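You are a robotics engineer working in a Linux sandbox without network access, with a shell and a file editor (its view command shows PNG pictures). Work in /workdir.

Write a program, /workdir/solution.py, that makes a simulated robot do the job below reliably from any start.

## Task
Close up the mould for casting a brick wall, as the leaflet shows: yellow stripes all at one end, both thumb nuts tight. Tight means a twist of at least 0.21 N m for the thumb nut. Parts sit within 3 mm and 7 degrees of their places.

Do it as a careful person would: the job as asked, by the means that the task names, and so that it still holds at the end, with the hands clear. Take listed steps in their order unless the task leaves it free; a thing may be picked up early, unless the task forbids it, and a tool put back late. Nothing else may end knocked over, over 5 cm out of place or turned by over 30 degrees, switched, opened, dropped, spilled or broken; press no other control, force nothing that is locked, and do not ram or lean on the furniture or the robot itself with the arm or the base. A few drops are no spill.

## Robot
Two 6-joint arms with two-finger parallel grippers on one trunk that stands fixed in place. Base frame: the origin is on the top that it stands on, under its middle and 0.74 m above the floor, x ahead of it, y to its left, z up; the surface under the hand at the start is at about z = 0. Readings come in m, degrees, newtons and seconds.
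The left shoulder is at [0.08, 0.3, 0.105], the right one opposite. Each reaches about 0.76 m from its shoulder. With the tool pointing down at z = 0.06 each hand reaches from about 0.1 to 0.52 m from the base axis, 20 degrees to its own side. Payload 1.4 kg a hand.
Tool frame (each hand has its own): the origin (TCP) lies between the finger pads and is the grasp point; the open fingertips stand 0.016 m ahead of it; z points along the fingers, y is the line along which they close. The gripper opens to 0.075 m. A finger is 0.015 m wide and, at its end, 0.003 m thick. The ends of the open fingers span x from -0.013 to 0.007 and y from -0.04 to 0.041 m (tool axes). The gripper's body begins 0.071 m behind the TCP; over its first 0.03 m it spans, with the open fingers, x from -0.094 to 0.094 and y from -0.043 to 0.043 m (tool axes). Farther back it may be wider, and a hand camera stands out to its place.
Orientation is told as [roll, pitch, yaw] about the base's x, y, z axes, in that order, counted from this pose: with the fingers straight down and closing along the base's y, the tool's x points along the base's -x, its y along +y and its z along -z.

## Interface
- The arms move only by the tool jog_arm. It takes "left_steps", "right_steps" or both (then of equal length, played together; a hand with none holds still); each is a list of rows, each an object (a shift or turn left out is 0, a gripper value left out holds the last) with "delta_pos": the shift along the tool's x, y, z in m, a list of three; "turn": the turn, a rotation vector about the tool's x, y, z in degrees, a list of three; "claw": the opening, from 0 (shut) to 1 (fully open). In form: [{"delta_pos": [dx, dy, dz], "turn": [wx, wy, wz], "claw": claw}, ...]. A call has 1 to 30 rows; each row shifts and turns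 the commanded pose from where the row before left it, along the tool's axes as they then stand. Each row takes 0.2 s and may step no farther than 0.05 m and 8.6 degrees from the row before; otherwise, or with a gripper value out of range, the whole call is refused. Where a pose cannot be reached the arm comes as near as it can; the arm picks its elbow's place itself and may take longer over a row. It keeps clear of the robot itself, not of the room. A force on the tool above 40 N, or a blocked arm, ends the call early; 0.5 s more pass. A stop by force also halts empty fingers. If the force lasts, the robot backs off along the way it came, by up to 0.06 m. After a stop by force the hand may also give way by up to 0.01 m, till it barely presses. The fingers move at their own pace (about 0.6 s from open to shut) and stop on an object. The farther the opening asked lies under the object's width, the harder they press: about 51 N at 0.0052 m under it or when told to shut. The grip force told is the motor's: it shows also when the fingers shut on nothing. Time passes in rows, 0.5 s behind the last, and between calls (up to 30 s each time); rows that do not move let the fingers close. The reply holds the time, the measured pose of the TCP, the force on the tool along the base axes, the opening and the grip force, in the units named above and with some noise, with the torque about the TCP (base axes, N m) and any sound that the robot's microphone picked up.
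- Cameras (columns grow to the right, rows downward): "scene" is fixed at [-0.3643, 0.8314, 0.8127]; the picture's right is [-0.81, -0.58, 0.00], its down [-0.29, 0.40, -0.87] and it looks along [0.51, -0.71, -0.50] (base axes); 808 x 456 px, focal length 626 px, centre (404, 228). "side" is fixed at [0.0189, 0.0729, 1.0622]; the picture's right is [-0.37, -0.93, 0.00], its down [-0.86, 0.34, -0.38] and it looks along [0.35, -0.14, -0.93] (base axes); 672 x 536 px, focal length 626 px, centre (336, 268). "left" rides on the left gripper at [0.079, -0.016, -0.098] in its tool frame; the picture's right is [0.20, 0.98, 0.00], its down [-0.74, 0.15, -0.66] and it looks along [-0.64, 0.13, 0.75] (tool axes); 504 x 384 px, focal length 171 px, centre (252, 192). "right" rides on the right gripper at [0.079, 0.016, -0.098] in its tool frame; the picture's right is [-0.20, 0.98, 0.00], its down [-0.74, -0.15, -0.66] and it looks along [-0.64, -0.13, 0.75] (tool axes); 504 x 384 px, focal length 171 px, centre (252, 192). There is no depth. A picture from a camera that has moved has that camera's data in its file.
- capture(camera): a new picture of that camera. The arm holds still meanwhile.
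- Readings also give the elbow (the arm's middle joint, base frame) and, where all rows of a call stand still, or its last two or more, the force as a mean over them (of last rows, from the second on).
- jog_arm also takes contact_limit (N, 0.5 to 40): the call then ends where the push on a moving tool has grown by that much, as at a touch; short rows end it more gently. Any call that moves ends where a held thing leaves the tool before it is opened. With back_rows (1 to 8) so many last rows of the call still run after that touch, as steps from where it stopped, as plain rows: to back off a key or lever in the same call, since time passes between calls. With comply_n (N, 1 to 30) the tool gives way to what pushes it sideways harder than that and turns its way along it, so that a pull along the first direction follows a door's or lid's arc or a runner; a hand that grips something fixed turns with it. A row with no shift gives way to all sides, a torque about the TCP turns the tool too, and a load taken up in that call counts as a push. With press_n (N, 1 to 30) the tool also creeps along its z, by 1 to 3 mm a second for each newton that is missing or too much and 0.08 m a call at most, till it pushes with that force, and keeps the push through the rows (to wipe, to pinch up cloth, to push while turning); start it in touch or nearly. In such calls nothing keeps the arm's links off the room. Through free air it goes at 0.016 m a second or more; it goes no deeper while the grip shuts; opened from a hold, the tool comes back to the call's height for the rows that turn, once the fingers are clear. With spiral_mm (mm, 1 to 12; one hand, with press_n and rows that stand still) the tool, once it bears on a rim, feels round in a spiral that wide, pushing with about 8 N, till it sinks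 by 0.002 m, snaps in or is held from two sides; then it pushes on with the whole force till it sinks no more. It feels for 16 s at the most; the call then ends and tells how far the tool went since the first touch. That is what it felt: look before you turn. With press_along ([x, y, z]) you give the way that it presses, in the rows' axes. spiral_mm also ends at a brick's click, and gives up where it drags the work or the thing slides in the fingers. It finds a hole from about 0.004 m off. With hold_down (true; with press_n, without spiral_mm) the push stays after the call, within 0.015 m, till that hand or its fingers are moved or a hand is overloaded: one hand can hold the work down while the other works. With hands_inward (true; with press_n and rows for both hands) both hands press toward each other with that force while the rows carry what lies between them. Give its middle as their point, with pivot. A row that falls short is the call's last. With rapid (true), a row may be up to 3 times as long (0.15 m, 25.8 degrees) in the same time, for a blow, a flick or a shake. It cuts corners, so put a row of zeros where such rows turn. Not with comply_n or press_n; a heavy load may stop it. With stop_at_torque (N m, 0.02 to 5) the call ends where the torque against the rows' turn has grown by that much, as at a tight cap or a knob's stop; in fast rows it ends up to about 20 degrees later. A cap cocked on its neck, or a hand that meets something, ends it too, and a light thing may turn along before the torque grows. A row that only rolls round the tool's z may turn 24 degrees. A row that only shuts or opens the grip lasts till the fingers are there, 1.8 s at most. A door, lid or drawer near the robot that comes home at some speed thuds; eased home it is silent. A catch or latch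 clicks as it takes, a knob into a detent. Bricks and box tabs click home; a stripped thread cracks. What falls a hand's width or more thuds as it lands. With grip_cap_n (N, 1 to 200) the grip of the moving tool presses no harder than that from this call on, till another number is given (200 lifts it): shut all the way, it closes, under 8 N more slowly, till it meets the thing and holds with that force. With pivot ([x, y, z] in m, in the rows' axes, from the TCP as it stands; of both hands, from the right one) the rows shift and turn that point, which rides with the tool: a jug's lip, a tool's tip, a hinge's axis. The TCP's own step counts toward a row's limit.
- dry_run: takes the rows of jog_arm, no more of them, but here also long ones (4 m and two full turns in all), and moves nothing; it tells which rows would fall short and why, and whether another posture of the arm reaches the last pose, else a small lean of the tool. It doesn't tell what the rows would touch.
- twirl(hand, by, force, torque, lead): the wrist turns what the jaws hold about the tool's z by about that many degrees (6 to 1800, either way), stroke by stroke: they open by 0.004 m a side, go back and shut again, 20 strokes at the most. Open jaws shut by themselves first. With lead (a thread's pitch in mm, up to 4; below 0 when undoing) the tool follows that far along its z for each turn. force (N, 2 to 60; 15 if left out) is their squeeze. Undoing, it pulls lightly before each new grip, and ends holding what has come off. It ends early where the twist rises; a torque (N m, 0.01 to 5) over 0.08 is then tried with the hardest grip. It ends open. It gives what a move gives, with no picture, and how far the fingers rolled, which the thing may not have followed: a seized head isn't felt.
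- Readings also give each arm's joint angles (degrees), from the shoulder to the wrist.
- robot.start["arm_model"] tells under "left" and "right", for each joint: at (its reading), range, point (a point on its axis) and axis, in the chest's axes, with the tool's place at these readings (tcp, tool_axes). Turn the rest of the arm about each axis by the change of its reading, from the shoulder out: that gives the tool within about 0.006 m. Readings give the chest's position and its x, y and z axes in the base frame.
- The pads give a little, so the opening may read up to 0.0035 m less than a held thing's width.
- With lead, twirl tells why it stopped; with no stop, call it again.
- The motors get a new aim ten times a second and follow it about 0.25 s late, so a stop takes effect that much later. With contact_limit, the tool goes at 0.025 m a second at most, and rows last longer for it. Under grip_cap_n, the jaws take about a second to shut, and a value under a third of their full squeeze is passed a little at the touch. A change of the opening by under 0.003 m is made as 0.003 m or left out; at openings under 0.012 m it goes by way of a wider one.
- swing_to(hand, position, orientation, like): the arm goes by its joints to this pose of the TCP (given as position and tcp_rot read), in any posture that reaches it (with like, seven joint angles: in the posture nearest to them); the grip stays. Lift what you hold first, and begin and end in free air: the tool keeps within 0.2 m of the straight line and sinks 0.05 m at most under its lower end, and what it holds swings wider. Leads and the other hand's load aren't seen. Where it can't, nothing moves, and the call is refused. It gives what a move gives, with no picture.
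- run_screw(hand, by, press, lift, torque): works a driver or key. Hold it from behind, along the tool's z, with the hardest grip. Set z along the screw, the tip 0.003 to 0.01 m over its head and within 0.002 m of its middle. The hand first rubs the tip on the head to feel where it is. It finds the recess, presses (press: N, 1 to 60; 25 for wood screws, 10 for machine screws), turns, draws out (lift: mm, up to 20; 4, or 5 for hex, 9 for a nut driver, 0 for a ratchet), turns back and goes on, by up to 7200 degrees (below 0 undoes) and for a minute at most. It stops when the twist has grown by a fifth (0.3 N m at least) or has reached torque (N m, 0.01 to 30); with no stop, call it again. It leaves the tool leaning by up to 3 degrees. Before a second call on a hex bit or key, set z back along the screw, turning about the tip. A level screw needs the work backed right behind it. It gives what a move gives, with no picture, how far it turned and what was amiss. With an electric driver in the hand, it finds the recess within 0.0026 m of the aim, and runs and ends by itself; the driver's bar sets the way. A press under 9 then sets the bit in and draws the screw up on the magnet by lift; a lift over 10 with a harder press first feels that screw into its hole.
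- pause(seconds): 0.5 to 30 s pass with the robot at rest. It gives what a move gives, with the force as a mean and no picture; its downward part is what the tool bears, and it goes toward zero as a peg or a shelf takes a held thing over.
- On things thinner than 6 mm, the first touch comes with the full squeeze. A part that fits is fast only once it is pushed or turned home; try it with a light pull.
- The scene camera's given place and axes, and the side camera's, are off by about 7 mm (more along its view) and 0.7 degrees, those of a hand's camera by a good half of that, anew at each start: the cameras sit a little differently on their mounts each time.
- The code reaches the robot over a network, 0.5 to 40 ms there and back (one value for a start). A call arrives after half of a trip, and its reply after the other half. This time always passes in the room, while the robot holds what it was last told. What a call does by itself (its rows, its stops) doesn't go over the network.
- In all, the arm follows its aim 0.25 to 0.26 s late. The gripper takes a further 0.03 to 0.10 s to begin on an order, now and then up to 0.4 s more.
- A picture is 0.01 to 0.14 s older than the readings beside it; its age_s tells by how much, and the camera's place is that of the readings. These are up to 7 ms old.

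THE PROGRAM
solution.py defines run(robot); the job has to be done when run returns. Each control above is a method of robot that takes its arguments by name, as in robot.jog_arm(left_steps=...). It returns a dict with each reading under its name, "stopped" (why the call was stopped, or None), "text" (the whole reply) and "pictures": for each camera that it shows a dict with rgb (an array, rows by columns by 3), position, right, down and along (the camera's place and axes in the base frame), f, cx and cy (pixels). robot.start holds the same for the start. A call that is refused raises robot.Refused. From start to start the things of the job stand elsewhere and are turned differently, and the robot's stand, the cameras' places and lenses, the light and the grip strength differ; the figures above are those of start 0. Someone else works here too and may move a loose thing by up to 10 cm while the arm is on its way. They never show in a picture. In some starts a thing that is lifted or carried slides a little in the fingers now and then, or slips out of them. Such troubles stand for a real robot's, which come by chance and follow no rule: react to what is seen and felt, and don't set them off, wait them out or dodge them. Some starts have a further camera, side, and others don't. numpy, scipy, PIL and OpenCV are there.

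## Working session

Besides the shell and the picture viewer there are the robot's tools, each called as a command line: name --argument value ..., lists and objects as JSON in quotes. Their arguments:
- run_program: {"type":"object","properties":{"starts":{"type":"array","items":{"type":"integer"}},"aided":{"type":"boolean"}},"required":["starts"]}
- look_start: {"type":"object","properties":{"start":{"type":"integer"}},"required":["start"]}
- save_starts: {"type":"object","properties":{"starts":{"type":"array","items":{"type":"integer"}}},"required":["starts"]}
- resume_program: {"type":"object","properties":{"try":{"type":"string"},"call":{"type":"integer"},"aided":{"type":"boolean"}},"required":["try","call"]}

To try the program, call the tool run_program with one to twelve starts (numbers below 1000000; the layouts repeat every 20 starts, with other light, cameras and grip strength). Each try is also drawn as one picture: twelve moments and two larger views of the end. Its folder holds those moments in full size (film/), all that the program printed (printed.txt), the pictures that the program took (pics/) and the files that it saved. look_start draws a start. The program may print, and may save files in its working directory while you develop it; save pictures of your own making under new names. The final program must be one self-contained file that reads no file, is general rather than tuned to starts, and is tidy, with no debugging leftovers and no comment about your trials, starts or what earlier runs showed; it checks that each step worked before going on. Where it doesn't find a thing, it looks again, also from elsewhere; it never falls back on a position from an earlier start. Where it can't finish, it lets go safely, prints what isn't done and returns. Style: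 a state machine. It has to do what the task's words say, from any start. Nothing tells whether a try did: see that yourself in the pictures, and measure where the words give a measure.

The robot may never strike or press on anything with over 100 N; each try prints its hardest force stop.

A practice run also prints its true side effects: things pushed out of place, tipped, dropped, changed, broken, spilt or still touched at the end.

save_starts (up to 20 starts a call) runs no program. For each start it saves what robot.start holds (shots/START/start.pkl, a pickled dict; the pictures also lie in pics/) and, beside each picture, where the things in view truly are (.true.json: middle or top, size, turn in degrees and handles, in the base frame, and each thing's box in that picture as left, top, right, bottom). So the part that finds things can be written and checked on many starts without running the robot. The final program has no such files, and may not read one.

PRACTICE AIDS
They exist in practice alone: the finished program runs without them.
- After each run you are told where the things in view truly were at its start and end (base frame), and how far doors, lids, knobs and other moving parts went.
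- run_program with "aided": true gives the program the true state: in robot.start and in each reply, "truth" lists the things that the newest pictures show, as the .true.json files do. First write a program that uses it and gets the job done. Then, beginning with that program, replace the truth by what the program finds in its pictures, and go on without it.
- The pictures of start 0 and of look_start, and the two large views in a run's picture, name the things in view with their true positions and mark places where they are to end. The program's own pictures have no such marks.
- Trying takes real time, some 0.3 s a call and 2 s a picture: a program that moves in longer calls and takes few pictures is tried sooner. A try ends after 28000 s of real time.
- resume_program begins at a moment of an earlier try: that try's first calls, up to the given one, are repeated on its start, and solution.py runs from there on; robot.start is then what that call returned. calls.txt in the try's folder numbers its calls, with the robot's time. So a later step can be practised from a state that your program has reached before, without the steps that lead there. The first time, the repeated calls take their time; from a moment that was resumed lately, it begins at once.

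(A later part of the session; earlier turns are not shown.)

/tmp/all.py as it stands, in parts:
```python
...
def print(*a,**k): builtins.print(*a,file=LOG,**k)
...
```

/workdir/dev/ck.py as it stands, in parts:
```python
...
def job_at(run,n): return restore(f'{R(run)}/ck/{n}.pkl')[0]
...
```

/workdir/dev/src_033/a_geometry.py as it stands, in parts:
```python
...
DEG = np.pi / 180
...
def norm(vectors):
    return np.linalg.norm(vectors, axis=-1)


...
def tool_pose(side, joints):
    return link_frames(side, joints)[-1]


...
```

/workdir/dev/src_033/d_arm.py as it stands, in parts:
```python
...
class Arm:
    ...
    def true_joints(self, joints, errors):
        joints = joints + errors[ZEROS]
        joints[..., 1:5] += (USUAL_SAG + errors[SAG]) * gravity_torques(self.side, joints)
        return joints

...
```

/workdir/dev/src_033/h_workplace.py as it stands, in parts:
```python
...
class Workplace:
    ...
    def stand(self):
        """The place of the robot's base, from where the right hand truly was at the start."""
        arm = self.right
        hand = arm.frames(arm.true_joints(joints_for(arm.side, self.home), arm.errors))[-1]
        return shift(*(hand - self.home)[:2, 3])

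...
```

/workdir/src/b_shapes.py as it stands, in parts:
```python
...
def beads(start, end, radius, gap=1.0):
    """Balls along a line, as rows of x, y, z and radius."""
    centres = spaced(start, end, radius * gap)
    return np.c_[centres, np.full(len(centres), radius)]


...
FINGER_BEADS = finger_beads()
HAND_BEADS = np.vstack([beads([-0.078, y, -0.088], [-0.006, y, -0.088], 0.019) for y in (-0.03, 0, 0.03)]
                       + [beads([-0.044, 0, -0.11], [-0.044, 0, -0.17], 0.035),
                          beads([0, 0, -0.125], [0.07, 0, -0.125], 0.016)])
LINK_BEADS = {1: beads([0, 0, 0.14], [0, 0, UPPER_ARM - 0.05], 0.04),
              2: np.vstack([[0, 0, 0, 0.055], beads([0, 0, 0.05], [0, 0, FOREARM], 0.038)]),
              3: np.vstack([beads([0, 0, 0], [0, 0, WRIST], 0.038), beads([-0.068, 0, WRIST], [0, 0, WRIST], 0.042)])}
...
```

```bash
cd /workdir; cat src/a_geometry.py; cat src/b_shapes.py
```

```text
import itertools
from dataclasses import dataclass, field
from functools import cached_property, lru_cache

import cv2
import numpy as np
from numpy.linalg import inv as inverse
from scipy.sparse.csgraph import dijkstra
from scipy.spatial import cKDTree
from scipy.spatial.transform import Rotation

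MM = 0.001
DEG = np.pi / 180
UP = np.array([0.0, 0.0, 1.0])


# ---------------------------------------------------------------------------
# Rigid motions. All helpers take single poses or stacks of them.
# ---------------------------------------------------------------------------

def shift(x=0.0, y=0.0, z=0.0):
    x, y, z = np.broadcast_arrays(x, y, z)
    pose = np.tile(np.eye(4), x.shape + (1, 1))
    pose[..., :3, 3] = np.stack([x, y, z], -1)
    return pose


def turn(axis, angle):
    """A turn about the x (0), y (1) or z (2) axis."""
    angle = np.asarray(angle, float)
    i, j = (axis + 1) % 3, (axis + 2) % 3
    pose = np.tile(np.eye(4), angle.shape + (1, 1))
    pose[..., i, i] = pose[..., j, j] = np.cos(angle)
    pose[..., j, i] = np.sin(angle)
    pose[..., i, j] = -np.sin(angle)
    return pose


def flat(x, y, yaw=0.0, z=0.0):
    return shift(x, y, z) @ turn(2, yaw)


def motion(step):
    """The pose given by a shift and a rotation vector."""
    step = np.asarray(step, float)
    pose = shift(step[..., 0], step[..., 1], step[..., 2])
    pose[..., :3, :3] = Rotation.from_rotvec(step[..., 3:]).as_matrix()
    return pose


def step_of(pose):
    return np.concatenate([pose[..., :3, 3], Rotation.from_matrix(pose[..., :3, :3]).as_rotvec()], -1)


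def carry(pose, points):
    return np.asarray(points) @ np.swapaxes(pose[..., :3, :3], -1, -2) + pose[..., None, :3, 3]


def between(start, end, shares):
    return start @ motion(np.multiply.outer(shares, step_of(inverse(start) @ end)))


def yaw_of(pose):
    return np.arctan2(pose[..., 1, 0], pose[..., 0, 0])


def tilt_of(pose):
    return np.arccos(np.clip(pose[..., 2, 2], -1, 1))


def wrap(angle, period=2 * np.pi):
    return (angle + period / 2) % period - period / 2


def norm(vectors):
    return np.linalg.norm(vectors, axis=-1)


def unit(vectors):
    return vectors / np.maximum(norm(vectors), 1e-12)[..., None]


def in_batches(function, items, size=150):
    """The function's rows for all the items, worked out a few at a time to spare memory."""
    return np.concatenate([function(batch) for batch in np.array_split(items, len(items) // size + 1)])


def spaced(start, end, gap):
    start, end = np.asarray(start, float), np.asarray(end, float)
    return np.linspace(start, end, int(np.ceil(np.linalg.norm(end - start) / gap)) + 1)


def square_of_shifts(reach, gap):
    steps = spaced(-reach, reach, gap)
    return np.array(list(itertools.product(steps, steps, [0])))


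def cube_of_shifts(reach, count):
    return np.array(list(itertools.product(np.linspace(-reach, reach, count), repeat=3)))


def about(point, pose):
    """The same turn and shift, made about a point instead of the origin."""
    return shift(*point) @ pose @ shift(*-point)


# ---------------------------------------------------------------------------
# Arm kinematics. Joint angles are signed as on the right arm.
# ---------------------------------------------------------------------------

POINT_DOWN = np.diag([-1.0, 1.0, -1.0, 1.0])
SHOULDER = {"left": np.array([0.06, 0.3, 0.105]), "right": np.array([0.06, -0.3, 0.105])}
SHOULDER_OUT, UPPER_ARM, FOREARM, WRIST = 0.02, 0.264, 0.2522, 0.074
ELBOW_ZERO = -13.76 * DEG
WRIST_IN_TOOL = np.array([-0.044, 0.0, -0.1663])
JOINT_RANGE = np.array([[-148, 148], [-88, 118], [2, 175], [-88, 88], [2, 178], [-118, 118]]) * DEG
FULL_OPENING = 0.075
FINGERTIP = 0.016


def link_frames(side, joints):
    """The frames after each of the six joints, and last the tool's."""
    q = np.moveaxis(np.asarray(joints), -1, 0)
    turret = shift(*SHOULDER[side]) @ turn(2, q[0])
    upper = turret @ shift(SHOULDER_OUT) @ turn(1, q[1])
    fore = upper @ shift(z=UPPER_ARM) @ turn(1, q[2] + ELBOW_ZERO)
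    wrist = fore @ shift(z=FOREARM) @ turn(1, q[3] - ELBOW_ZERO)
    swivel = wrist @ shift(z=WRIST) @ turn(0, q[4] - np.pi / 2)
    roll = swivel @ turn(2, q[5])
    return turret, upper, fore, wrist, swivel, roll, roll @ shift(*-WRIST_IN_TOOL)


def tool_pose(side, joints):
    return link_frames(side, joints)[-1]


def joints_for(side, pose):
    """The joint angles for a tool pose; NaN where the arm is too short."""
    wrist = pose[..., :3, 3] + pose[..., :3, :3] @ WRIST_IN_TOOL - SHOULDER[side]
    heading = np.arctan2(wrist[..., 1], wrist[..., 0])
    local = turn(2, -heading) @ pose
    swivel = -np.arcsin(np.clip(local[..., 1, 2], -1, 1))
    pitch = np.arctan2(local[..., 0, 2], local[..., 2, 2]) % (2 * np.pi)
    roll = yaw_of(turn(0, -swivel) @ turn(1, -pitch) @ local)
    out = norm(wrist[..., :2]) - SHOULDER_OUT - WRIST * np.sin(pitch)
    up = wrist[..., 2] - WRIST * np.cos(pitch)
    cosine = (out ** 2 + up ** 2 - UPPER_ARM ** 2 - FOREARM ** 2) / (2 * UPPER_ARM * FOREARM)
    bend = np.arccos(np.where(np.abs(cosine) <= 1, cosine, np.nan))
    lift = np.arctan2(out, up) - np.arctan2(FOREARM * np.sin(bend), UPPER_ARM + FOREARM * cosine)
    elbow = bend - ELBOW_ZERO
    return np.stack([heading, lift, elbow, pitch - lift - elbow, swivel + np.pi / 2, roll], -1)


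def joint_room(joints):
    """How far the nearest joint is from its stop, from a stretched elbow, or from a wrist over the shoulder."""
    room = np.minimum(joints - JOINT_RANGE[:, 0], JOINT_RANGE[:, 1] - joints).min(-1)
    wrist_out = SHOULDER_OUT + np.sin(np.cumsum(joints[..., 1:4], -1) + [0, ELBOW_ZERO, 0]) @ [UPPER_ARM, FOREARM, WRIST]
    room = np.min([room, joints[..., 2] + ELBOW_ZERO - 10 * DEG, (wrist_out - 0.06) / UPPER_ARM], 0)
    return np.nan_to_num(room, nan=-1.0)


def read_pose(reply, side):
    pose = shift(*reply[side + "_position"])
    pose[:3, :3] = Rotation.from_euler("xyz", reply[side + "_tcp_rot"], degrees=True).as_matrix()
    return pose @ POINT_DOWN
from a_geometry import *


# ---------------------------------------------------------------------------
# Shapes of the parts. Sizes are given in mm from the middle of a part's foot;
# the yellow stripe lies at the -x end.
# ---------------------------------------------------------------------------

def oblong(length, width, z, x=0, y=0):
    corners = np.array([[1, 1, 0], [-1, 1, 0], [-1, -1, 0], [1, -1, 0]]) * [length / 2, width / 2, 0]
    return (corners + [x, y, z]) * MM


def circle(diameter, z, x=0, y=0, sides=24):
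    angle = np.arange(sides) * 2 * np.pi / sides
    return (np.stack([np.cos(angle), np.sin(angle), 0 * angle], -1) * diameter / 2 + [x, y, z]) * MM


class Solid:
    """A convex solid between two level outlines."""

    def __init__(self, low, high, rims=(True, True)):
        self.low, self.high, self.rims = low, high, rims
        self.corners = np.vstack([low, high])
        self.round = len(low) > 4
        self.sides = unit(np.cross(np.roll(low, -1, 0) - low, high - low))
        self.normals = np.vstack([self.sides, -UP, UP])
        self.offsets = (self.normals * np.vstack([low, low[0], high[0]])).sum(1)
        self.middle = (self.corners.max(0) + self.corners.min(0)) / 2
        self.half = (self.corners.max(0) - self.corners.min(0)) / 2

    def edges(self):
        """Each edge's ends, the normals beside it, and whether it shows only as an outline."""
        for i, side in enumerate(self.sides):
            yield self.low[i], self.high[i], side, self.sides[i - 1], self.round
            for ring, cap, sharp in zip((self.low, self.high), (-UP, UP), self.rims):
                if sharp:
                    yield ring[i], ring[(i + 1) % len(ring)], side, cap, False

    def hides(self, eye, points, margin=0.0):
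        """Whether the solid, grown by the margin, stands between the eye and each point."""
        start = self.normals @ eye - self.offsets - margin
        rate = (points - eye) @ self.normals.T
        crossing = -start / np.where(np.abs(rate) < 1e-12, 1e-12, rate)
        enter = np.where(rate < 0, crossing, 0).max(-1)
        leave = np.where(rate >= 0, crossing, 1).min(-1)
        return enter < np.minimum(leave, 1)


def block(length, width, bottom, top, x=0, y=0, **more):
    return Solid(oblong(length, width, bottom, x, y), oblong(length, width, top, x, y), **more)


def drum(lower, upper, bottom, top, x=0, y=0, **more):
    return Solid(circle(lower, bottom, x, y), circle(upper, top, x, y), **more)


@dataclass(eq=False)
class Kind:
    """One kind of part.

    lines are holes and marks in upward faces, period is the turn after which
    it looks the same (0 if round), and grip is the fingertips' height on it.
    """
    name: str
    colour: str
    count: int
    solids: list
    lines: list = field(default_factory=list)
    period: float = 2 * np.pi
    grip: float = 0.0
    stripe: float = 0.0
    rest: float = 0.0
    screens: list = None
    topples: bool = False
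    upends: bool = False
    soft: bool = False
    two_ended: bool = False

    def __post_init__(self):
        self.screens = self.screens or self.solids
        self.corners = np.vstack([solid.corners for solid in self.solids])
        self.size = np.ptp(self.corners, axis=0)
        self.middle = UP * self.size[2] / 2
        self.radius = norm(self.corners - self.middle).max()
        self.large = bool(self.radius > 0.05)
        self.top_heavy = bool(np.ptp(self.corners[self.corners[:, 2] == 0, 1]) < 0.4 * self.size[2])
        edges = [edge for solid in self.solids for edge in solid.edges()]
        edges += [(a, b, UP, UP, False) for line in self.lines for a, b in zip(line, np.roll(line, -1, 0))]
        rows = []
        for a, b, one, other, outline_only in edges:
            stops = spaced(a, b, 3 * MM if self.large else 1.5 * MM)
            rows += [np.r_[point, unit(b - a), one, other, outline_only] for point in (stops[1:] + stops[:-1]) / 2]
        self.edges = np.array(rows)


def core(name, colour, count, outline, period):
    body = Solid(outline(0, 0), outline(0, 22), rims=(True, False))
    return Kind(name, colour, count, [body, Solid(outline(0, 22), outline(4, 25))],
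                period=period, grip=12 * MM, topples=True)


STUDS = (-96, 96)
WINDOWS, DOORWAY, VENT_HOLE = ((-36, 4), (20, 4)), (-8, -3), (43, 6)
GATE, AIR_HOLES = (-58, 0), ((60, -14), (60, 14))


def core_holes(z):
    return [oblong(17.2, 17.2, z, *WINDOWS[0]), oblong(17.2, 17.2, z, *WINDOWS[1]),
            oblong(17.2, 29.2, z, *DOORWAY), circle(14.2, z, *VENT_HOLE)]


BASE = Kind("base", "steel", 1, [block(236, 84, 0, 12)] + [drum(8, 8, 12, 80, x, rims=(False, False)) for x in STUDS],
            [oblong(8, 80, 12, -112)], stripe=-112 * MM)
LOWER = Kind("lower mould half", "pink", 1, [block(150, 56, 0, 18)], [oblong(132, 42, 18)] + core_holes(12),
             grip=5 * MM, stripe=-70 * MM, soft=True,
             screens=[block(150, 56, 0, 12)] + [block(150, 7, 12, 18, 0, y) for y in (-24.5, 24.5)]
             + [block(9, 56, 12, 18, x) for x in (-70.5, 70.5)])
UPPER = Kind("upper mould half", "blue", 1, [block(150, 56, 0, 16)],
             core_holes(16) + [circle(5.6, 16, *at) for at in (GATE, *AIR_HOLES)],
             grip=4 * MM, stripe=-70.5 * MM, soft=True)
PLATE = Kind("clamp plate", "wood", 1, [block(224, 54, 0, 10)],
             [circle(9.2, 10, x) for x in STUDS] + [circle(10.4, 10, *GATE)] + [circle(8.6, 10, *at) for at in AIR_HOLES],
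             grip=2 * MM, stripe=-108 * MM, rest=10 * MM)
WINDOW = core("window core", "white", 2, lambda less, z: oblong(16 - less, 16 - less, z), np.pi / 2)
DOOR = core("door core", "green", 1, lambda less, z: oblong(16 - less, 28 - less, z), np.pi)
VENT = core("vent core", "orange", 1, lambda less, z: circle(13 - less, z), 0)
COLLAR = Kind("collar", "black", 2, [drum(22, 22, 0, 10)], [circle(9.2, 10)], period=0, grip=2 * MM,
              topples=True, two_ended=True)
NUT = Kind("thumb nut", "brass", 2, [drum(29.5, 29.5, 4, 15), drum(16, 16, 0, 4, rims=(True, False))],
           [circle(8.2, 15)], period=0, grip=2.5 * MM, topples=True, upends=True)
RISER = Kind("air riser", "mint", 2, [drum(12, 12, 9.5, 38), drum(7.4, 7.4, 0, 9.5, rims=(True, False))],
             [circle(6.6, 38)], period=0, grip=21 * MM, topples=True, upends=True)
CUP = Kind("pouring cup", "red", 1, [drum(28, 28, 23, 36, rims=(False, True)), drum(14, 28, 9.5, 23, rims=(False, False)),
                                     drum(9, 9, 0, 9.5, rims=(True, False))], [circle(25, 36)],
           period=0, grip=22 * MM, topples=True, upends=True)
RACK = Kind("rack", "wood", 1, [block(139, 32, 0, 14)], period=np.pi)
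RESTS = Kind("plate rests", "wood", 1, [block(14, 76, 0, 10, x) for x in (-80, 80)] + [block(146, 8, 0, 4)])
LEAFLET = Kind("leaflet", "paper", 1, [Solid(oblong(2, 420, 0), oblong(2, 420, 262, 145))])
KINDS = (BASE, LOWER, UPPER, PLATE, WINDOW, DOOR, VENT, COLLAR, NUT, RISER, CUP)


@dataclass(eq=False)
class Thing:
    """A part and its pose; askew if it is not known to rest flat on something."""
    kind: Kind
    pose: np.ndarray
    askew: bool = field(default=False, kw_only=True)

    @property
    def middle(self):
        return self.pose[:3, :3] @ self.kind.middle + self.pose[:3, 3]

    @property
    def corners(self):
        return carry(self.pose, self.kind.corners)

    @property
    def foot(self):
        """The point under its middle at the height of its lowest corner."""
        return np.r_[self.middle[:2], self.corners[:, 2].min()]


@dataclass(eq=False)
class Hold(Thing):
    """A thing in the tool's frame: as last seen, as it was gripped, and how the fingers squash it."""
    gripped: np.ndarray
    squash: np.ndarray
    width: float


# ---------------------------------------------------------------------------
# Shapes of the robot and of the room, for keeping clear of them.
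# ---------------------------------------------------------------------------

# Slices through a finger: z, back edge, front edge and thickness in the tool's frame.
FINGER = np.array([[16, -5, 6, 3], [0, -15, 7, 8], [-20, -29, 9, 13], [-40, -46, 11, 20],
                   [-58, -94, 12, 26], [-71, -94, 12, 26]]) * MM


def beads(start, end, radius, gap=1.0):
    """Balls along a line, as rows of x, y, z and radius."""
    centres = spaced(start, end, radius * gap)
    return np.c_[centres, np.full(len(centres), radius)]


def finger_beads():
    rows, z = [], FINGERTIP - 1.5 * MM
    while z > FINGER[-1, 0]:
        back, front, thickness = (np.interp(-z, -FINGER[:, 0], FINGER[:, k]) for k in (1, 2, 3))
        radius = thickness / 2
        rows.append(beads([back + radius * 0.8, radius, z], [front - radius * 0.8, radius, z], radius, 1.8))
        z -= max(radius * 1.3, 3 * MM)
    return np.vstack(rows)


FINGER_BEADS = finger_beads()
HAND_BEADS = np.vstack([beads([-0.078, y, -0.088], [-0.006, y, -0.088], 0.019) for y in (-0.03, 0, 0.03)]
                       + [beads([-0.044, 0, -0.11], [-0.044, 0, -0.17], 0.035),
                          beads([0, 0, -0.125], [0.07, 0, -0.125], 0.016)])
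LINK_BEADS = {1: beads([0, 0, 0.14], [0, 0, UPPER_ARM - 0.05], 0.04),
              2: np.vstack([[0, 0, 0, 0.055], beads([0, 0, 0.05], [0, 0, FOREARM], 0.038)]),
              3: np.vstack([beads([0, 0, 0], [0, 0, WRIST], 0.038), beads([-0.068, 0, WRIST], [0, 0, WRIST], 0.042)])}


def hand_beads(side, opening):
    fingers = FINGER_BEADS + [0, opening / 2, 0, 0]
    camera = [0.088, 0.016 if side == "right" else -0.016, -0.107, 0.022]
    return np.vstack([fingers, fingers * [1, -1, 1, 1], HAND_BEADS, camera])


def part_beads(kind):
    rows = []
    for solid in kind.solids:
        radius = solid.half.min()
        room = np.maximum(solid.half - radius * (1 if solid.round else 0.8), 0)
        axes = [spaced(-reach, reach, radius * 1.2) for reach in room]
        centres = np.stack(np.meshgrid(*axes), -1).reshape(-1, 3)
        if solid.round:
            centres[:, :2] = unit(centres[:, :2]) * np.minimum(norm(centres[:, :2]), room[0])[:, None]
        rows.append(np.c_[centres + solid.middle, np.full(len(centres), radius)])
    return np.vstack(rows)


def moved_beads(pose, balls):
    centres = carry(pose, balls[..., :3])
    return np.concatenate([centres, np.broadcast_to(balls[..., 3:], centres.shape[:-1] + (1,))], -1)


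def hand_screens(opening):
    """What the hand hides from its own camera, as solids in the tool's frame."""
    solids = [block(110, 112, -200, -69, -42)]
    for sign in (-1, 1):
        slices = [oblong(front - back, thickness, z, (front + back) / 2, sign * (opening / MM + thickness) / 2)
                  for z, back, front, thickness in FINGER[:5] / MM + [0, 0, 0, 1]]
        slices.append(slices[-1] - UP * 0.013)
        solids += [Solid(low, high) for high, low in zip(slices, slices[1:])]
    return solids


@dataclass(eq=False)
class Obstacle:
    """A box whose upright edges are rounded; half is its half size without the rounding."""
    pose: np.ndarray
    half: np.ndarray
    rounding: float = 0.0

    def distance(self, points):
        outside = np.abs((points - self.pose[:3, 3]) @ self.pose[:3, :3]) - self.half
        across = norm(np.maximum(outside[..., :2], 0)) - self.rounding
        return np.hypot(np.maximum(across, 0), np.maximum(outside[..., 2], 0))


def box(low, high, pose=np.eye(4)):
    low, high = np.array(low), np.array(high)
    return Obstacle(pose @ shift(*(low + high) / 2), (high - low) / 2)


def column(x, y, bottom, top, radius, pose=np.eye(4)):
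    return Obstacle(pose @ shift(x, y, (bottom + top) / 2), UP * (top - bottom) / 2, radius)


def obstacles_of(thing):
    if thing.kind is LEAFLET:
        return [box([-0.003, -0.213, 0], [0.03, 0.213, 0.303], thing.pose @ LEAFLET_LEAN)]
    return [Obstacle(thing.pose @ shift(*solid.middle), solid.half * (UP if solid.round else 1),
                     solid.half[0] * solid.round) for solid in thing.kind.screens]


# The pole between the arms leans back from its foot.
POLE = shift(z=0.08) @ turn(1, -17.7 * DEG)
STAND_BEADS = np.vstack([beads([0, 0, 0], [0, 0, 0.08], 0.045), moved_beads(POLE, beads([0, 0, 0], [0, 0, 0.5], 0.028))]
                        + [beads([x, y, 0], [x, y, 0.2], 0.055) for x, y, _ in SHOULDER.values()]
                        + [beads([x, y - 0.07, -0.02], [x, y + 0.07, -0.02], 0.042, 0.5) for x, y, _ in SHOULDER.values()])


def robot_stand(stand, foot_width, foot_height):
    obstacles = [column(0, 0, 0, 0.05, 0.052, stand), column(0, 0, 0, 0.12, 0.04, stand), column(0, 0, 0, 0.8, 0.028, stand @ POLE)]
    for x, y, _ in SHOULDER.values():
        obstacles += [box([x - foot_width / 2, y - 0.104, 0], [x + foot_width / 2, y + 0.104, foot_height], stand),
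                      column(x, y, 0, 0.14, 0.055, stand)]
    return obstacles


# What the robot itself keeps its hands out of, going by its own readings.
GUARDED_STAND = robot_stand(np.eye(4), 0.08, 0.055)
UPPER_ARM_BEADS = beads([0, 0, 0], [0, 0, UPPER_ARM], 0.042, 0.5)
UPPER_ARM_SHAPE = [column(-0.005, 0, -0.04, UPPER_ARM, 0.036)]


# The world's origin is the near left crossing of the grid on the brown work mat.
GRID = 0.05
GRID_SPAN = np.array([[0, -12], [6, 0]]) * GRID
ANY_SPAN = np.array([[-9, -9], [9, 9]])
MAT_SPAN = np.array([[-0.015, -0.625], [0.315, 0.015]])
WORK_SPAN = np.array([[-0.28, -0.65], [0.40, 0.08]])
LEAFLET_PLACE, LEAFLET_LEAN = shift(0.3, -0.3), turn(1, 29 * DEG)
ROOM = [box([-1, -0.9, -1], [1, -0.665, 1]),
        box([0.1, 0.065, 0], [0.3, 0.6, 0.055]),
        box([0, 0.07, 0], [0.11, 0.6, 0.085]),
        box([0, 0.07, 0], [0.03, 0.7, 0.3], shift(0.31) @ LEAFLET_LEAN)]
ANY_LEAFLET = box([0, -0.6, 0], [0.1, 0.0, 0.3], shift(0.26) @ LEAFLET_LEAN)
ANY_PART, ANY_LOOSE_PART = (box([-0.3, -0.7, 0], [0.45, 0.6, height]) for height in (0.082, 0.03))
```

```bash
cd /workdir; export OMP_NUM_THREADS=1; cat > /tmp/t.py <<'E'
exec(open('/workdir/dev/ck.py').read())
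j=job_at('033_start179',206); p=j.place
for a in p.arms:
    print(a.side,'reading joints',a.reply[a.side+'_joint angles'],a.reply[a.side+'_position'],a.reply[a.side+'_elbow'],a.errors[:11]*([1000]*3+[1/DEG]*8), a.stand[:3,3])
print(p.stand[:3,3])
for v in p.views:
    if v.arm.side=='left': print(v.path[-7:],v.told/DEG, tool_pose('left',v.told)[:3,3])
L,Rr=p.left,p.right
for v in p.views:
    if v.arm is L:
        bl=L.beads(L.true_joints(v.told,L.errors),L.width); br=Rr.beads(Rr.joints,Rr.width)
        d=norm(bl[:,None,:3]-br[:,:3])-bl[:,None,3]-br[:,3]; i,k=np.unravel_index(d.argmin(),d.shape)
        print(v.path[-7:],'true gap',round(d.min()*1000),i-len(bl),k-len(br),bl[i],br[k])
print(len(FINGER_BEADS),len(HAND_BEADS),{k:len(v) for k,v in LINK_BEADS.items()})
E
python3 /tmp/t.py; ls runs/033_start179/film; sed -n 110,220p runs/033_start179/log.txt | grep -n -A25 'upper mould half left' | cut -c1-200 | head -60
```

```text
left reading joints [95.5, 33.6, 0.0, 39.8, 74.6, 113.2, 29.4] [0.0598, -0.1783, 0.2327] [0.0439, 0.135, 0.3251] [-0.22 -0.93 -0.12  0.27 -0.56  0.50  0.30  0.20  2.67  1.70 -0.27] [-0.22  0.02  0.00]
right reading joints [0.5, -17.5, 0.0, 108.7, 79.7, 93.9, -2.5] [0.2414, -0.3113, 0.1678] [0.0011, -0.3009, 0.357] [-0.06  0.18 -0.22 -0.04 -1.26 -0.80  0.48  0.36 -0.72 -3.54  1.93] [-0.23  0.01  0.00]
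[-0.23  0.02  0.00]
116.png [-53.92  -3.18 107.78  47.73 112.44 -98.08] [ 0.19 -0.05  0.18]
121.png [-42.02  14.02  96.40  36.71 113.12 -73.27] [ 0.32 -0.07  0.15]
126.png [-44.32  34.62  53.95  53.68 114.75 -11.90] [ 0.37 -0.12  0.19]
131.png [-59.58  28.66  54.03  78.17  82.86  86.50] [ 0.35 -0.06  0.21]
136.png [-81.06  32.45  51.84  62.66  65.23  99.98] [ 0.25 -0.20  0.24]
141.png [-72.31  26.24  70.70  61.27 112.46 -81.44] [ 0.10 -0.17  0.17]
146.png [-84.24  21.96  75.41  48.08  86.40 -97.06] [ 0.08 -0.21  0.18]
151.png [-79.89  23.85  51.95  75.62  79.75 -34.80] [ 0.14 -0.13  0.23]
156.png [-100.96   34.77   35.81   77.84   64.49  -44.00] [ 0.01 -0.18  0.24]
161.png [-95.33  33.32  40.36  74.22  66.93 -29.25] [ 0.06 -0.18  0.23]
166.png [-95.33  33.30  40.38  74.21  66.92 -29.26] [ 0.06 -0.18  0.23]
171.png [-95.33  33.30  40.39  74.21  66.92 -29.26] [ 0.06 -0.18  0.23]
176.png [-95.33  33.30  40.38  74.21  66.92 -29.25] [ 0.06 -0.18  0.23]
181.png [-95.33  33.30  40.39  74.20  66.93 -29.25] [ 0.06 -0.18  0.23]
186.png [-95.33  33.30  40.39  74.20  66.93 -29.25] [ 0.06 -0.18  0.23]
191.png [-95.33  33.30  40.39  74.20  66.93 -29.25] [ 0.06 -0.18  0.23]
196.png [-95.33  33.30  40.39  74.20  66.93 -29.25] [ 0.06 -0.18  0.23]
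201.png [-95.35  33.32  40.36  74.22  66.92 -29.26] [ 0.06 -0.18  0.23]
206.png [-95.35  33.32  40.36  74.22  66.92 -29.26] [ 0.06 -0.18  0.23]
116.png true gap 212 -18 -18 [-0.09 -0.03  0.31  0.02] [-0.10 -0.28  0.26  0.02]
121.png true gap 198 -18 -28 [ 0.00 -0.02  0.25  0.02] [-0.00 -0.26  0.25  0.02]
126.png true gap 165 -51 -32 [ 0.17 -0.09  0.25  0.01] [ 0.07 -0.26  0.27  0.02]
131.png true gap 123 -3 -3 [ 0.07 -0.09  0.37  0.04] [ 0.09 -0.29  0.35  0.04]
136.png true gap 38 -3 -10 [-0.09 -0.17  0.37  0.04] [-0.09 -0.29  0.39  0.04]
141.png true gap 78 -3 -1 [-0.02 -0.14  0.32  0.04] [ 0.02 -0.29  0.34  0.04]
146.png true gap 69 -3 -11 [-0.12 -0.15  0.34  0.04] [-0.12 -0.29  0.38  0.04]
151.png true gap 93 -3 -10 [-0.09 -0.12  0.42  0.04] [-0.09 -0.29  0.39  0.04]
156.png true gap 44 -42 -14 [-0.22 -0.17  0.35  0.02] [-0.24 -0.29  0.36  0.06]
161.png true gap 45 -3 -14 [-0.21 -0.16  0.41  0.04] [-0.24 -0.29  0.36  0.06]
166.png true gap 45 -3 -14 [-0.21 -0.16  0.41  0.04] [-0.24 -0.29  0.36  0.06]
171.png true gap 45 -3 -14 [-0.21 -0.16  0.41  0.04] [-0.24 -0.29  0.36  0.06]
176.png true gap 45 -3 -14 [-0.21 -0.16  0.41  0.04] [-0.24 -0.29  0.36  0.06]
181.png true gap 45 -3 -14 [-0.21 -0.16  0.41  0.04] [-0.24 -0.29  0.36  0.06]
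186.png true gap 45 -3 -14 [-0.21 -0.16  0.41  0.04] [-0.24 -0.29  0.36  0.06]
191.png true gap 45 -3 -14 [-0.21 -0.16  0.41  0.04] [-0.24 -0.29  0.36  0.06]
196.png true gap 45 -3 -14 [-0.21 -0.16  0.41  0.04] [-0.24 -0.29  0.36  0.06]
201.png true gap 45 -3 -14 [-0.21 -0.16  0.41  0.04] [-0.24 -0.29  0.36  0.06]
206.png true gap 45 -3 -14 [-0.21 -0.16  0.41  0.04] [-0.24 -0.29  0.36  0.06]
49 24 {1: 3, 2: 8, 3: 6}
00_0s.png
01_40s.png
02_68s.png
03_110s.png
04_171s.png
05_244s.png
06_310s.png
07_438s.png
08_545s.png
09_749s.png
10_875s.png
11_996s.png
19:== upper mould half left 5.5 lean 38 relay
20-[430 320s] approach
21-  437 approach 0.92 1.15 [-0.1 -0.2 -0.0] T[ 0.5 -0.1  0.0] 0
22-[437 332s] grip
23-  at grasp [-1.3 -0.8  1.7 -0.4  0.1 -0.1] [ 1.9 -2.0 -0.2]
24-[439 337s] lift
25-  443 grip 0.93 w54.7 [-0.3 -1.2 -0.0] [ 7.0 -0.4 16.6]
26-[444 339s] put_down
27-[454 352s] choose
28-[454 352s] plan
29-== upper mould half right 0.2 lean 0 
30-[454 352s] approach
31-  461 approach 0.98 1.41 [ 0.8 -0.9  0.0] T[ 0.5 -0.2 -0.0] 0
32-[461 362s] grip
33-  at grasp [ 1.9  1.2 -0.7 -0.2 -0.1 -0.1] [1.0 0.1 0.9]
34-[463 367s] lift
35-  467 grip 0.98 w54.7 [0.3 0.3 0.0] [-2.5 -0.1 19.8]
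36-[468 369s] carry
37-[469 374s] align
38-  473 sight 0.90 0.98 [-0.1  0.3] [ 0.1  0.1 -0.5 -0.1  0.1 -0.0] [-2.1 -0.1 28.3  0.2  0.5  0.3] T[ 0.6 -0.3  0.7] 0
39-  478 sight 0.89 0.98 [-0.1 -0.0] [-0.1  0.0 -0.4 -0.2  0.1  0.1] [-0.3 -0.4 16.2  0.2  0.4 -0.0] T[ 0.6 -0.1  0.9] 0
40-[478 375s] engage
41-  first [ 0.6  0.7  9.4 -0.3 -0.0 -0.1] [ 1.2 -0.9  4.7]
42-[479 377s] sink
43-  down [ 1.1  0.5  7.8 -0.4 -0.3 -0.1] [-0.1 -2.8 13.9]
44-  down [ 0.9  0.5  1.8 -0.2 -0.4 -0.0] [-0.4 -1.2 -0.6]
```

```bash
cd /workdir; grep -c 'reach\]' runs/0[23]*/log.txt | grep -v ':0'; grep -h 'out of reach' runs/0[12]*/log.txt runs/03*/log.txt | sed 's/.*(row [0-9]*: //; s/;.*//' | sort | uniq -c; grep -l 'other arm' runs/*/log.txt; sed -n 205,216p runs/033_start179/calls.txt; python3 - <<'E'
import pickle
E
grep -n 'def rest_joints' -A3 src/h_workplace.py
```

```text
runs/025_start123/log.txt:1
runs/025_start127/log.txt:2
runs/025_start129/log.txt:6
runs/025_start130/log.txt:3
runs/029_start135/log.txt:5
runs/030_start153/log.txt:6
runs/033_start179/log.txt:11
      7 joint 4 at its end (1 is at the shoulder)
      1 the arm would meet the other arm
      3 the arm would meet the robot's body
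runs/033_start179/log.txt
205 129.7 s capture
206 129.7 s capture
207 160.4 s jog_arm
208 165.8 s jog_arm
209 165.8 s capture
210 165.8 s capture
211 165.9 s capture
212 165.9 s capture
213 170.9 s jog_arm
214 174.6 s jog_arm
215 174.6 s capture
216 174.6 s capture
87:    def rest_joints(self, arm):
88-        return self.near_shoulder(arm, (15 if arm is self.left else 0) * DEG, 0.18, 0.165, 10 * DEG)
89-
90-    def rest(self, arm):
```

View /workdir/runs/033_start179/film.png

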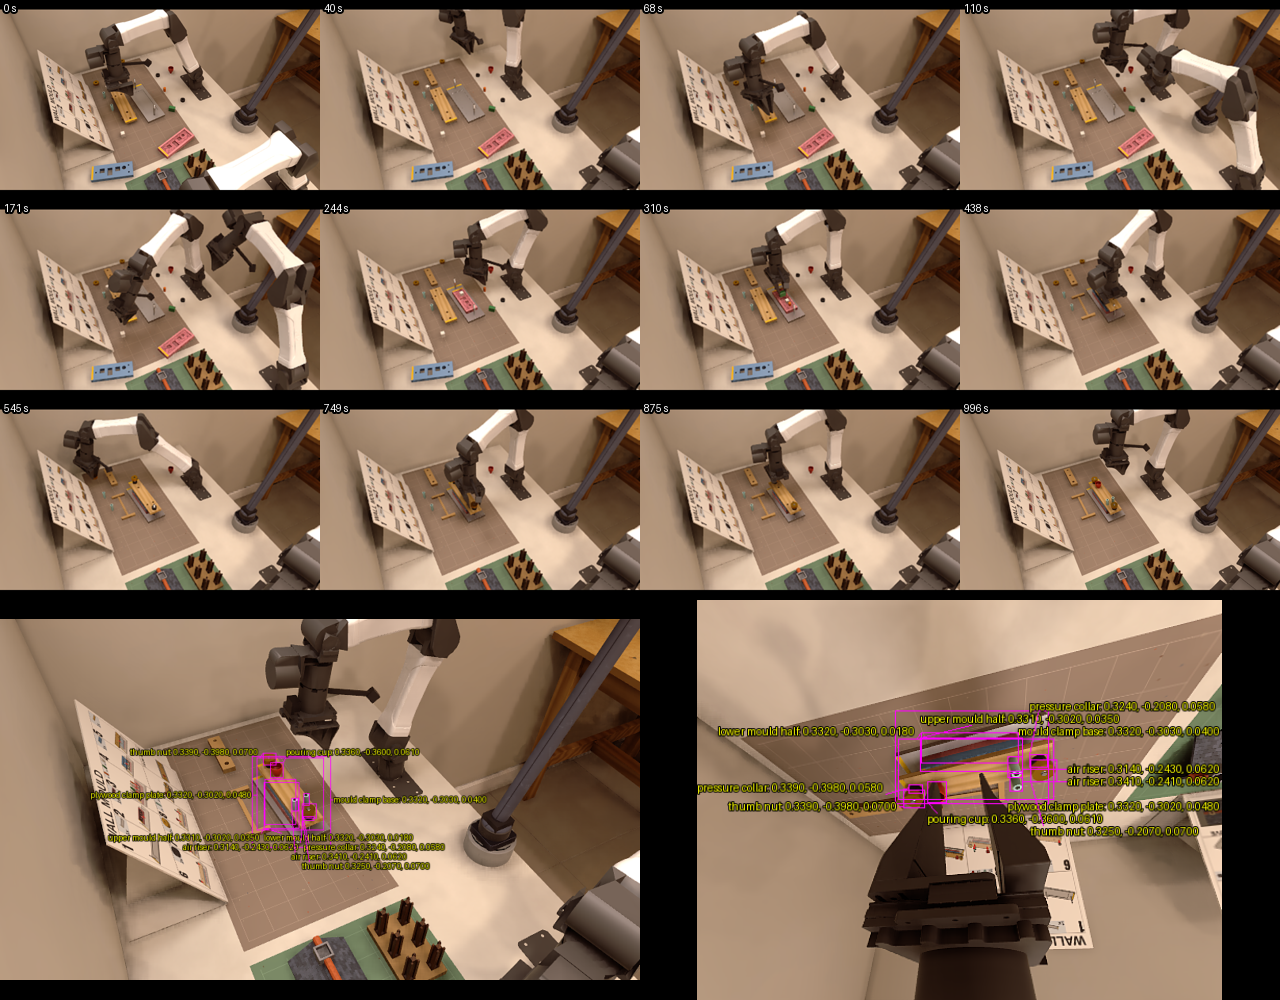

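```bash
cd /workdir; ls -t dev/*.py | head -12; tail -45 runs/032_start13/solution.py | cut -c1-220; cat src/g_grasps.py src/i_moves.py
```

```text
dev/guard.py
dev/t3.py
dev/wrap.py
dev/top.py
dev/mc2.py
dev/mc.py
dev/t2.py
dev/t1.py
dev/k.py
dev/t_slide.py
dev/st.py
dev/ck.py
    except Exception: print(traceback.format_exc()); builtins.print(traceback.format_exc()[-200:])
    pickle.dump(robot.truths,open('truths.pkl','wb'))
    print('END',robot.n,'calls',robot.t,'s; real',round(time.time()-t0),'MB',__import__('resource').getrusage(0).ru_maxrss//1024,'cpu',round(time.process_time()))
TOPPLE=None
_plan=Job.plan
def plan_(self):
    todo=self.__dict__.setdefault('todo',dict(TOPPLE(self)) if TOPPLE else {})
    for part in sorted(self.loose,key=lambda p:-tilt_of(p.pose)):
        if todo.get(part.kind.name) and part.kind in [s.kind for s in self.next_seats]:
            k=part.kind; todo[k.name]-=1; way=ways_to_lie(k)[1 if part.pose[2,2]>.9 else 2]
            pose=part.pose; part.pose=turn(0,np.pi); P=Planner(self.place,part); part.pose=pose
            taking=P.stances(part.pose); best=None
            for pose in P.free_poses(25):
                mv=P.link(taking,P.stances(flat(*pose[:2,3],RNG.uniform(0,7))@way),31*DEG)
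                if best is None or mv.cost<best.cost: best=mv
            if np.isfinite(best.cost):
                best.spot=best.leaving@inverse(best.grasp.pose); best.spot[2,3]-=Thing(k,best.spot).foot[2]
                print('TOPPLE',k.name,round(best.cost),round(tilt_of(best.spot)/DEG)); self.move,self.arm=best,best.arm; self.seat.tries=0
                return self.approach
    return _plan(self)
plan_.__name__='plan'; Job.plan=plan_



def START(job):
    robot=job.robot; arm=job.place.right; rng=np.random.default_rng(0); out=[]
    arm.errors[:]=0
    arm.follow([arm.joints,job.place.rest_joints(arm)]); arm.set_fingers(.03)
    def cl(J):
        fr=link_frames('right',J); hb=moved_beads(fr[-1],hand_beads('right',.03)); lb=np.concatenate([moved_beads(fr[k],b) for k,b in LINK_BEADS.items()],-2)
        return np.array([clearance(hb,GUARDED_STAND[:2],.1,-1),clearance(hb,GUARDED_STAND[2:3],.1,-1),clearance(lb,GUARDED_STAND[:3],.1,-1),clearance(hb,GUARDED_STAND[3:],.1,-1),
            clearance(moved_beads(inverse(fr[1])@fr[-1],hand_beads('right',.03)),UPPER_ARM_SHAPE,.1,-1),clearance(np.concatenate([hb,lb],-2),[column(0,0,0,.8,.04)],.1,-1)]).T
    for h0,h1 in((60,105),(105,145)):
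        if h0>100:
            for j in([50,-36,118,80,90,0],[144,-36,118,80,90,0],[144,-20,120,75,90,0]): arm.follow([arm.joints,np.array(j)*DEG])
        else: arm.follow([arm.joints,np.array([55,-10,110,80,90,0])*DEG])
        J=rng.uniform([h0,-35,80,40,65,-100],[h1,25,150,85,115,100],(6000,6))*DEG; J=J[(joint_room(J)>4*DEG)&(tool_pose('right',J)[:,2,3]>.02)]
        C=in_batches(cl,J); m=C[:,:3].min(1); ok=(C[:,3:5].min(1)>.02)&(m>-.01)&((m<.03)|(C[:,5]<0))
        for j,c in list(zip(J[ok],C[ok]))[:120]:
            s=step_of(inverse(arm.reading)@tool_pose('right',j))
            try: t=robot.robot.dry_run(right_steps=[{'delta_pos':s[:3].tolist(),'turn':(s[3:]/DEG).tolist()}])['text']
            except robot.Refused as e: t='REF '+str(e)
            out.append((j,c,t))
        pickle.dump(out,open('guard.pkl','wb'))

from f_finding import *


# ---------------------------------------------------------------------------
# Choosing how to hold a part, so that it can be both taken and put down.
# ---------------------------------------------------------------------------

TIP_CORNERS = np.array([[x, 0, FINGERTIP] for x in FINGER[0, 1:3]])
TIP_COUNT = int((FINGER_BEADS[:, 2] > -0.015).sum())
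TIP_FLOOR = 1.5 * MM
TAKING_GAP, LEAVING_GAP, BACK_OFF = 7 * MM, 3.5 * MM, 0.042


@dataclass
class Grasp:
    """The tool's pose in the part's frame, and the part's width between the fingers."""
    pose: np.ndarray
    width: float
    cost: float

    def opening(self, gap):
        return min(self.width + 2 * gap, FULL_OPENING)


def grasps_of(kind, tilt=0.0):
    """The grasps for a part that lies at this tilt, and for all its poses from there to upright."""
    large = kind.large
    covered = min(kind.size[2] - kind.grip, 0.014)
    azimuths = {np.pi: (0, np.pi / 2), 2 * np.pi: (0, np.pi)}.get(kind.period, (0,))
    leans = np.arange(-180, 181, 7.5) * DEG
    leans = leans[np.abs(leans) < (40 * DEG if large else tilt + 55 * DEG)]
    grasps = []
    for azimuth, lean, along in itertools.product(azimuths, leans, (0, -0.02, 0.02, -0.04, 0.04)[:5 if large else 1]):
        pose = flat(along, 0, azimuth, kind.grip + covered / 2) @ turn(1, lean) @ POINT_DOWN
        pose = pose @ shift(MM, 0, covered / 2 - FINGERTIP)
        pose[2, 3] += max(kind.grip - 3 * MM * (kind.grip > 0.01) - carry(pose, TIP_CORNERS)[:, 2].min(), 0)
        grasps.append(Grasp(pose, np.ptp(kind.corners @ pose[:3, 1]), (lean / 0.5) ** 2 + (along / 0.03) ** 2))
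    if abs(np.cos(tilt)) < 0.2:
        for spin, side in itertools.product(np.arange(0, kind.period + 1e-3, 7.5 * DEG), (-np.pi / 2, np.pi / 2)):
            by_the_ends = shift(*kind.middle) @ turn(2, spin) @ turn(0, side) @ POINT_DOWN
            grasps.append(Grasp(by_the_ends @ shift(MM, 0, 6 * MM - FINGERTIP), kind.size[2], 12.0))
    return grasps


def alike(kind, pose):
    """The poses in which the thing looks just as it does in this one."""
    poses = pose @ turn(2, np.arange(0, 2 * np.pi - 1e-6, kind.period or 10 * DEG))
    if kind.two_ended and pose[2, 2] < 0.7:
        poses = np.concatenate([poses, end_over_end(kind, poses)])
    return poses


def above_floor(tools, opening, floor):
    """The tool poses, raised where the open fingertips would come too near the floor."""
    low = carry(tools, TIP_CORNERS)[..., 2].min(-1) - np.abs(tools[..., 2, 1]) * (opening / 2 + FINGER[0, 3])
    return shift(z=np.maximum(floor + TIP_FLOOR - low, 0)) @ tools


def backed_off(tools, distance=BACK_OFF):
    return shift(*np.moveaxis(unit(UP - tools[..., :3, 2]) * distance, -1, 0)) @ tools


def stance_costs(arm, stops, opening, obstacles):
    """How awkward it is for the hand to pass through each column of tool poses; inf where it cannot."""
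    joints = arm.joints_at(stops)
    room = arm.room(joints).min(0)
    costs = np.full(len(room), np.inf)
    able = (room > 2.5 * DEG) & (np.abs(stops[0, :, 2, 1]) < 0.55) & (stops[0, :, 2, 2] < -0.3)
    if able.any():
        joints = joints[:, able]
        balls = arm.beads(joints, opening)
        tips = np.r_[:TIP_COUNT, len(FINGER_BEADS):len(FINGER_BEADS) + TIP_COUNT]
        at_tips = clearance(balls[..., tips, :] + [0, 0, 4 * MM, 0], obstacles, 6 * MM).min(0)
        elsewhere = arm_clearance(arm, joints, np.delete(balls, tips, -2), obstacles, 0.025).min(0)
        cost = (3 * (1 - at_tips / (6 * MM)) ** 2 + 4 * (1 - elsewhere / 0.025) ** 4
                + np.maximum(1 - room[able] / (15 * DEG), 0) ** 2 + 0.2 * (joints[0, :, 5] / 2) ** 2)
        costs[able] = np.where((at_tips > 1.5 * MM) & (elsewhere > 3 * MM), cost, np.inf)
    return costs


def best_stances(arm, grasps, thing, obstacles, gap, rise=None, shallow=False):
    """For each grasp the least cost of holding the thing where it is, and the tool's pose for that.

    With a rise the hand also has to come straight down from that height.
    If shallow, the fingertips reach only just below the thing's middle.
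    """
    openings = np.round([grasp.opening(gap) for grasp in grasps], 4)
    tools = alike(thing.kind, thing.pose)[:, None] @ np.array([grasp.pose for grasp in grasps])
    floor = thing.foot[2]
    tools = above_floor(tools, openings, floor + shallow * min(thing.middle[2] - floor - 2 * MM, 6 * MM))
    costs, slant = np.full(tools.shape[:2], np.inf), np.abs(tools[..., 2, 1])
    for opening in np.unique(openings):
        chosen = (slant < slant.min(0) + 0.08) & (openings == opening)
        stops = [backed_off(tools[chosen], distance) for distance in (0, BACK_OFF / 2, BACK_OFF)]
        if rise:
            stops += [shift(z=height) @ tools[chosen] for height in (rise / 2, rise)]
        costs[chosen] = in_batches(lambda some: stance_costs(arm, some.swapaxes(0, 1), opening, obstacles), np.stack(stops, 1), 60)
    costs += 10 * slant ** 2
    best = costs.argmin(0), np.arange(len(grasps))
    return costs[best], tools[best]
from h_workplace import *


# ---------------------------------------------------------------------------
# The steps of the leaflet, and planning one pick and place.
# ---------------------------------------------------------------------------

THREAD, PITCH = 7 * MM, 1.25 * MM


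@dataclass(eq=False)
class Seat:
    """Where a part belongs on another, and how deep it sinks after meeting what guides it."""
    step: int
    kind: Kind
    on: Kind
    place: np.ndarray
    depth: float
    part: Thing = None
    tries: int = 0

    @property
    def thread(self):
        """How much of that depth has to be screwed."""
        return THREAD if self.kind is NUT else 0.0

    @property
    def plugged(self):
        """Whether its part is merely stuck into a hole, from where a knock can take it."""
        return self.on is not BASE and not self.kind.large


def leaflet_seats():
    rows = [(2, LOWER, BASE, (0, 0, 9), 3),
            (3, WINDOW, LOWER, (*WINDOWS[0], 5), 7), (3, VENT, LOWER, (*VENT_HOLE, 5), 7),
            (3, WINDOW, LOWER, (*WINDOWS[1], 5), 7), (3, DOOR, LOWER, (*DOORWAY, 5), 7),
            (4, UPPER, LOWER, (0, 0, 18), 12),
            (5, PLATE, BASE, (0, 0, 43), 37),
            *[(6, COLLAR, BASE, (x, 0, 53), 27) for x in STUDS],
            *[(7, NUT, BASE, (x, 0, 63), 17) for x in STUDS],
            *[(8, RISER, PLATE, (*at, 0.5), 9.5) for at in AIR_HOLES], (8, CUP, PLATE, (*GATE, 0.3), 9.7)]
    return [Seat(step, kind, on, shift(*np.array(at) * MM), depth * MM) for step, kind, on, at, depth in rows]


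@dataclass
class Move:
    """Which arm takes which part in which grasp, and where it puts it."""
    cost: float
    arm: Arm
    part: Thing
    grasp: Grasp
    taking: np.ndarray
    leaving: np.ndarray
    spot: np.ndarray = None
    gap: float = TAKING_GAP
    failures: int = 0


def nearest_alike(kind, pose, wanted):
    """Of the poses in which the thing looks as it does in this one, the one least turned from the wanted one."""
    if kind.two_ended and pose[:3, 2] @ wanted[:3, 2] < 0:
        pose = end_over_end(kind, pose)
    relative = inverse(pose) @ wanted
    yaw = np.arctan2(relative[1, 0] - relative[0, 1], relative[0, 0] + relative[1, 1])
    return pose @ turn(2, yaw - wrap(yaw, kind.period) if kind.period else yaw)


def hover_height(seat, pose):
    return max(seat.depth + (0.016 if seat.kind.large else 0.011), WAY_HEIGHT - pose[2, 3])


class Planner:
    """Plans how to bring one part to a pose: in one grasp, or by way of free spots on the table.

    With some whim it prefers other grasps than last time.
    """

    def __init__(self, place, part, whim=0.0):
        self.place, self.part, self.grasps = place, part, grasps_of(part.kind, tilt_of(part.pose))
        turns = np.array([grasp.pose[:3, :3] for grasp in self.grasps])
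        self.apart = np.arccos(np.clip((np.einsum("aij,bij->ab", turns, turns) - 1) / 2, -1, 1))
        self.obstacles = {arm: place.obstacles(arm, [part], place.rest_joints(place.other(arm)))
                          for arm in place.arms_for(part.middle)}
        for grasp in self.grasps:
            grasp.cost += whim * place.random.random()

    def stances(self, pose, gap=TAKING_GAP, **more):
        return {arm: best_stances(arm, self.grasps, Thing(self.part.kind, pose), obstacles, gap, **more)
                for arm, obstacles in self.obstacles.items()}

    def link(self, taking, leaving, slack=0.0):
        """The best move between two sets of stances. With slack the part may be let go that much tilted."""
        extra = np.where(self.apart < slack, 40 * self.apart ** 2, np.inf)
        np.fill_diagonal(extra, 0)
        moves = []
        for arm in self.obstacles:
            costs = (taking[arm][0] + [grasp.cost for grasp in self.grasps])[:, None] + leaving[arm][0] + extra
            held, left = np.unravel_index(costs.argmin(), costs.shape)
            moves.append(Move(costs[held, left] + 0.3 * (arm is self.place.left), arm, self.part, self.grasps[held],
                              taking[arm][1][held], leaving[arm][1][left]))
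        return min(moves, key=lambda move: move.cost)

    def free_poses(self, count):
        """Poses for the part to rest in on the table, the roomiest and handiest first."""
        kind, random = self.part.kind, self.place.random
        ways = np.array([way for way in ways_to_lie(kind) if way[2, 2] > min(self.part.pose[2, 2], 0.9) - 0.5])
        spots = random.uniform(*WORK_SPAN + [[0.05], [-0.05]], (3000, 2))
        poses = flat(*spots.T, random.uniform(-np.pi, np.pi, len(spots))) @ random.choice(ways, len(spots))
        balls, obstacles = part_beads(kind), self.obstacles[self.place.right]
        room = in_batches(lambda some: clearance(moved_beads(some, balls), obstacles, 0.04, -1), poses)
        reach = np.array([norm(poses[:, :3, 3] - arm.shoulder) for arm in self.place.arms])
        unhandy = np.maximum(np.abs(reach - 0.32) - 0.08, 0)
        unhandy = unhandy.sum(0) if norm(self.part.middle - self.place.right.shoulder) > 0.45 else unhandy[1]
        order = np.argsort(unhandy - 2 * room + 0.05 * random.random(len(room)))
        return poses[order[room[order] > 0.012][:count]]

    def plan(self, end, rise):
        """The move to make first, with the cost of the whole plan."""
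        choices = []
        for extra, gap, shallow in ((0, TAKING_GAP, False), (2, LEAVING_GAP, False), (4, LEAVING_GAP, True)):
            taking = self.stances(self.part.pose, gap, shallow=shallow)
            choices.append((extra + min(costs.min() for costs, _ in taking.values()), gap, taking))
            if choices[-1][0] < 5:
                break
        least, gap, taking = min(choices, key=lambda choice: choice[0])
        kind, leaving = self.part.kind, self.stances(end, LEAVING_GAP, rise=rise)
        for costs, tools in leaving.values():
            costs += 6 * (tilt_of(tools) < 140 * DEG) * (not kind.top_heavy)
        best, stages = self.link(taking, leaving), [(leaving, 0.0, 0.0)]
        for tried, pose in enumerate(self.free_poses(80 if np.isfinite(least) else 0)):
            if best.cost < 7 + 0.3 * tried + 0.02 * tried ** 2:
                break
            there = self.stances(pose)
            slack = 31 * DEG if pose[2, 2] < 0.9 else 16 * DEG * (kind.topples and not kind.top_heavy)
            onward = 3 + min(self.link(there, *stage).cost + rest for *stage, rest in stages)
            stages.append((there, slack, onward))
            first = self.link(taking, there, slack)
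            first.cost += onward
            first.spot = first.leaving @ inverse(first.grasp.pose)
            first.spot[2, 3] -= Thing(kind, first.spot).foot[2]
            best = min(best, first, key=lambda move: move.cost)
        best.gap = gap
        return best

    def lay_aside(self, move):
        """Change the move so that it ends on a free spot on the table."""
        for pose in self.free_poses(80):
            costs, tools = best_stances(move.arm, [move.grasp], Thing(self.part.kind, pose), self.obstacles[move.arm], TAKING_GAP)
            if costs[0] < 4:
                move.spot, move.leaving = pose, tools[0]
                return
        raise Trouble(f"there is no room to lay the {self.part.kind.name} aside")


NUT_OPENING = 0.046


@dataclass
class Stroke:
    """How a hand turns a nut: its pose in the nut's frame at the start, and how far it can turn from there."""
    arm: Arm
    start: np.ndarray
    sweep: float


def longest_stroke(place, nut):
    """The stroke that turns a nut farthest with an upright hand, or None."""
    gap, best, stroke = 5 * DEG, 0, None
    turns = turn(2, -np.arange(0, 4 * np.pi, gap))
    for arm in place.arms_for(nut.middle):
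        obstacles = place.obstacles(arm, [nut], place.rest_joints(place.other(arm)))
        for grasp in (grasp for grasp in grasps_of(NUT) if grasp.cost < 2):
            hands = turns @ grasp.pose
            able = stance_costs(arm, np.array([nut.pose @ hands, backed_off(nut.pose @ hands)]), NUT_OPENING, obstacles) < 2.5
            edges = np.flatnonzero(np.diff(np.r_[0, able, 0])).reshape(-1, 2)
            for first, after in edges:
                sweep = min((after - first - 1) * gap, 230 * DEG)
                if sweep / (1 + 3 * grasp.cost) > best:
                    best, stroke = sweep / (1 + 3 * grasp.cost), Stroke(arm, hands[first], sweep)
    return stroke
```

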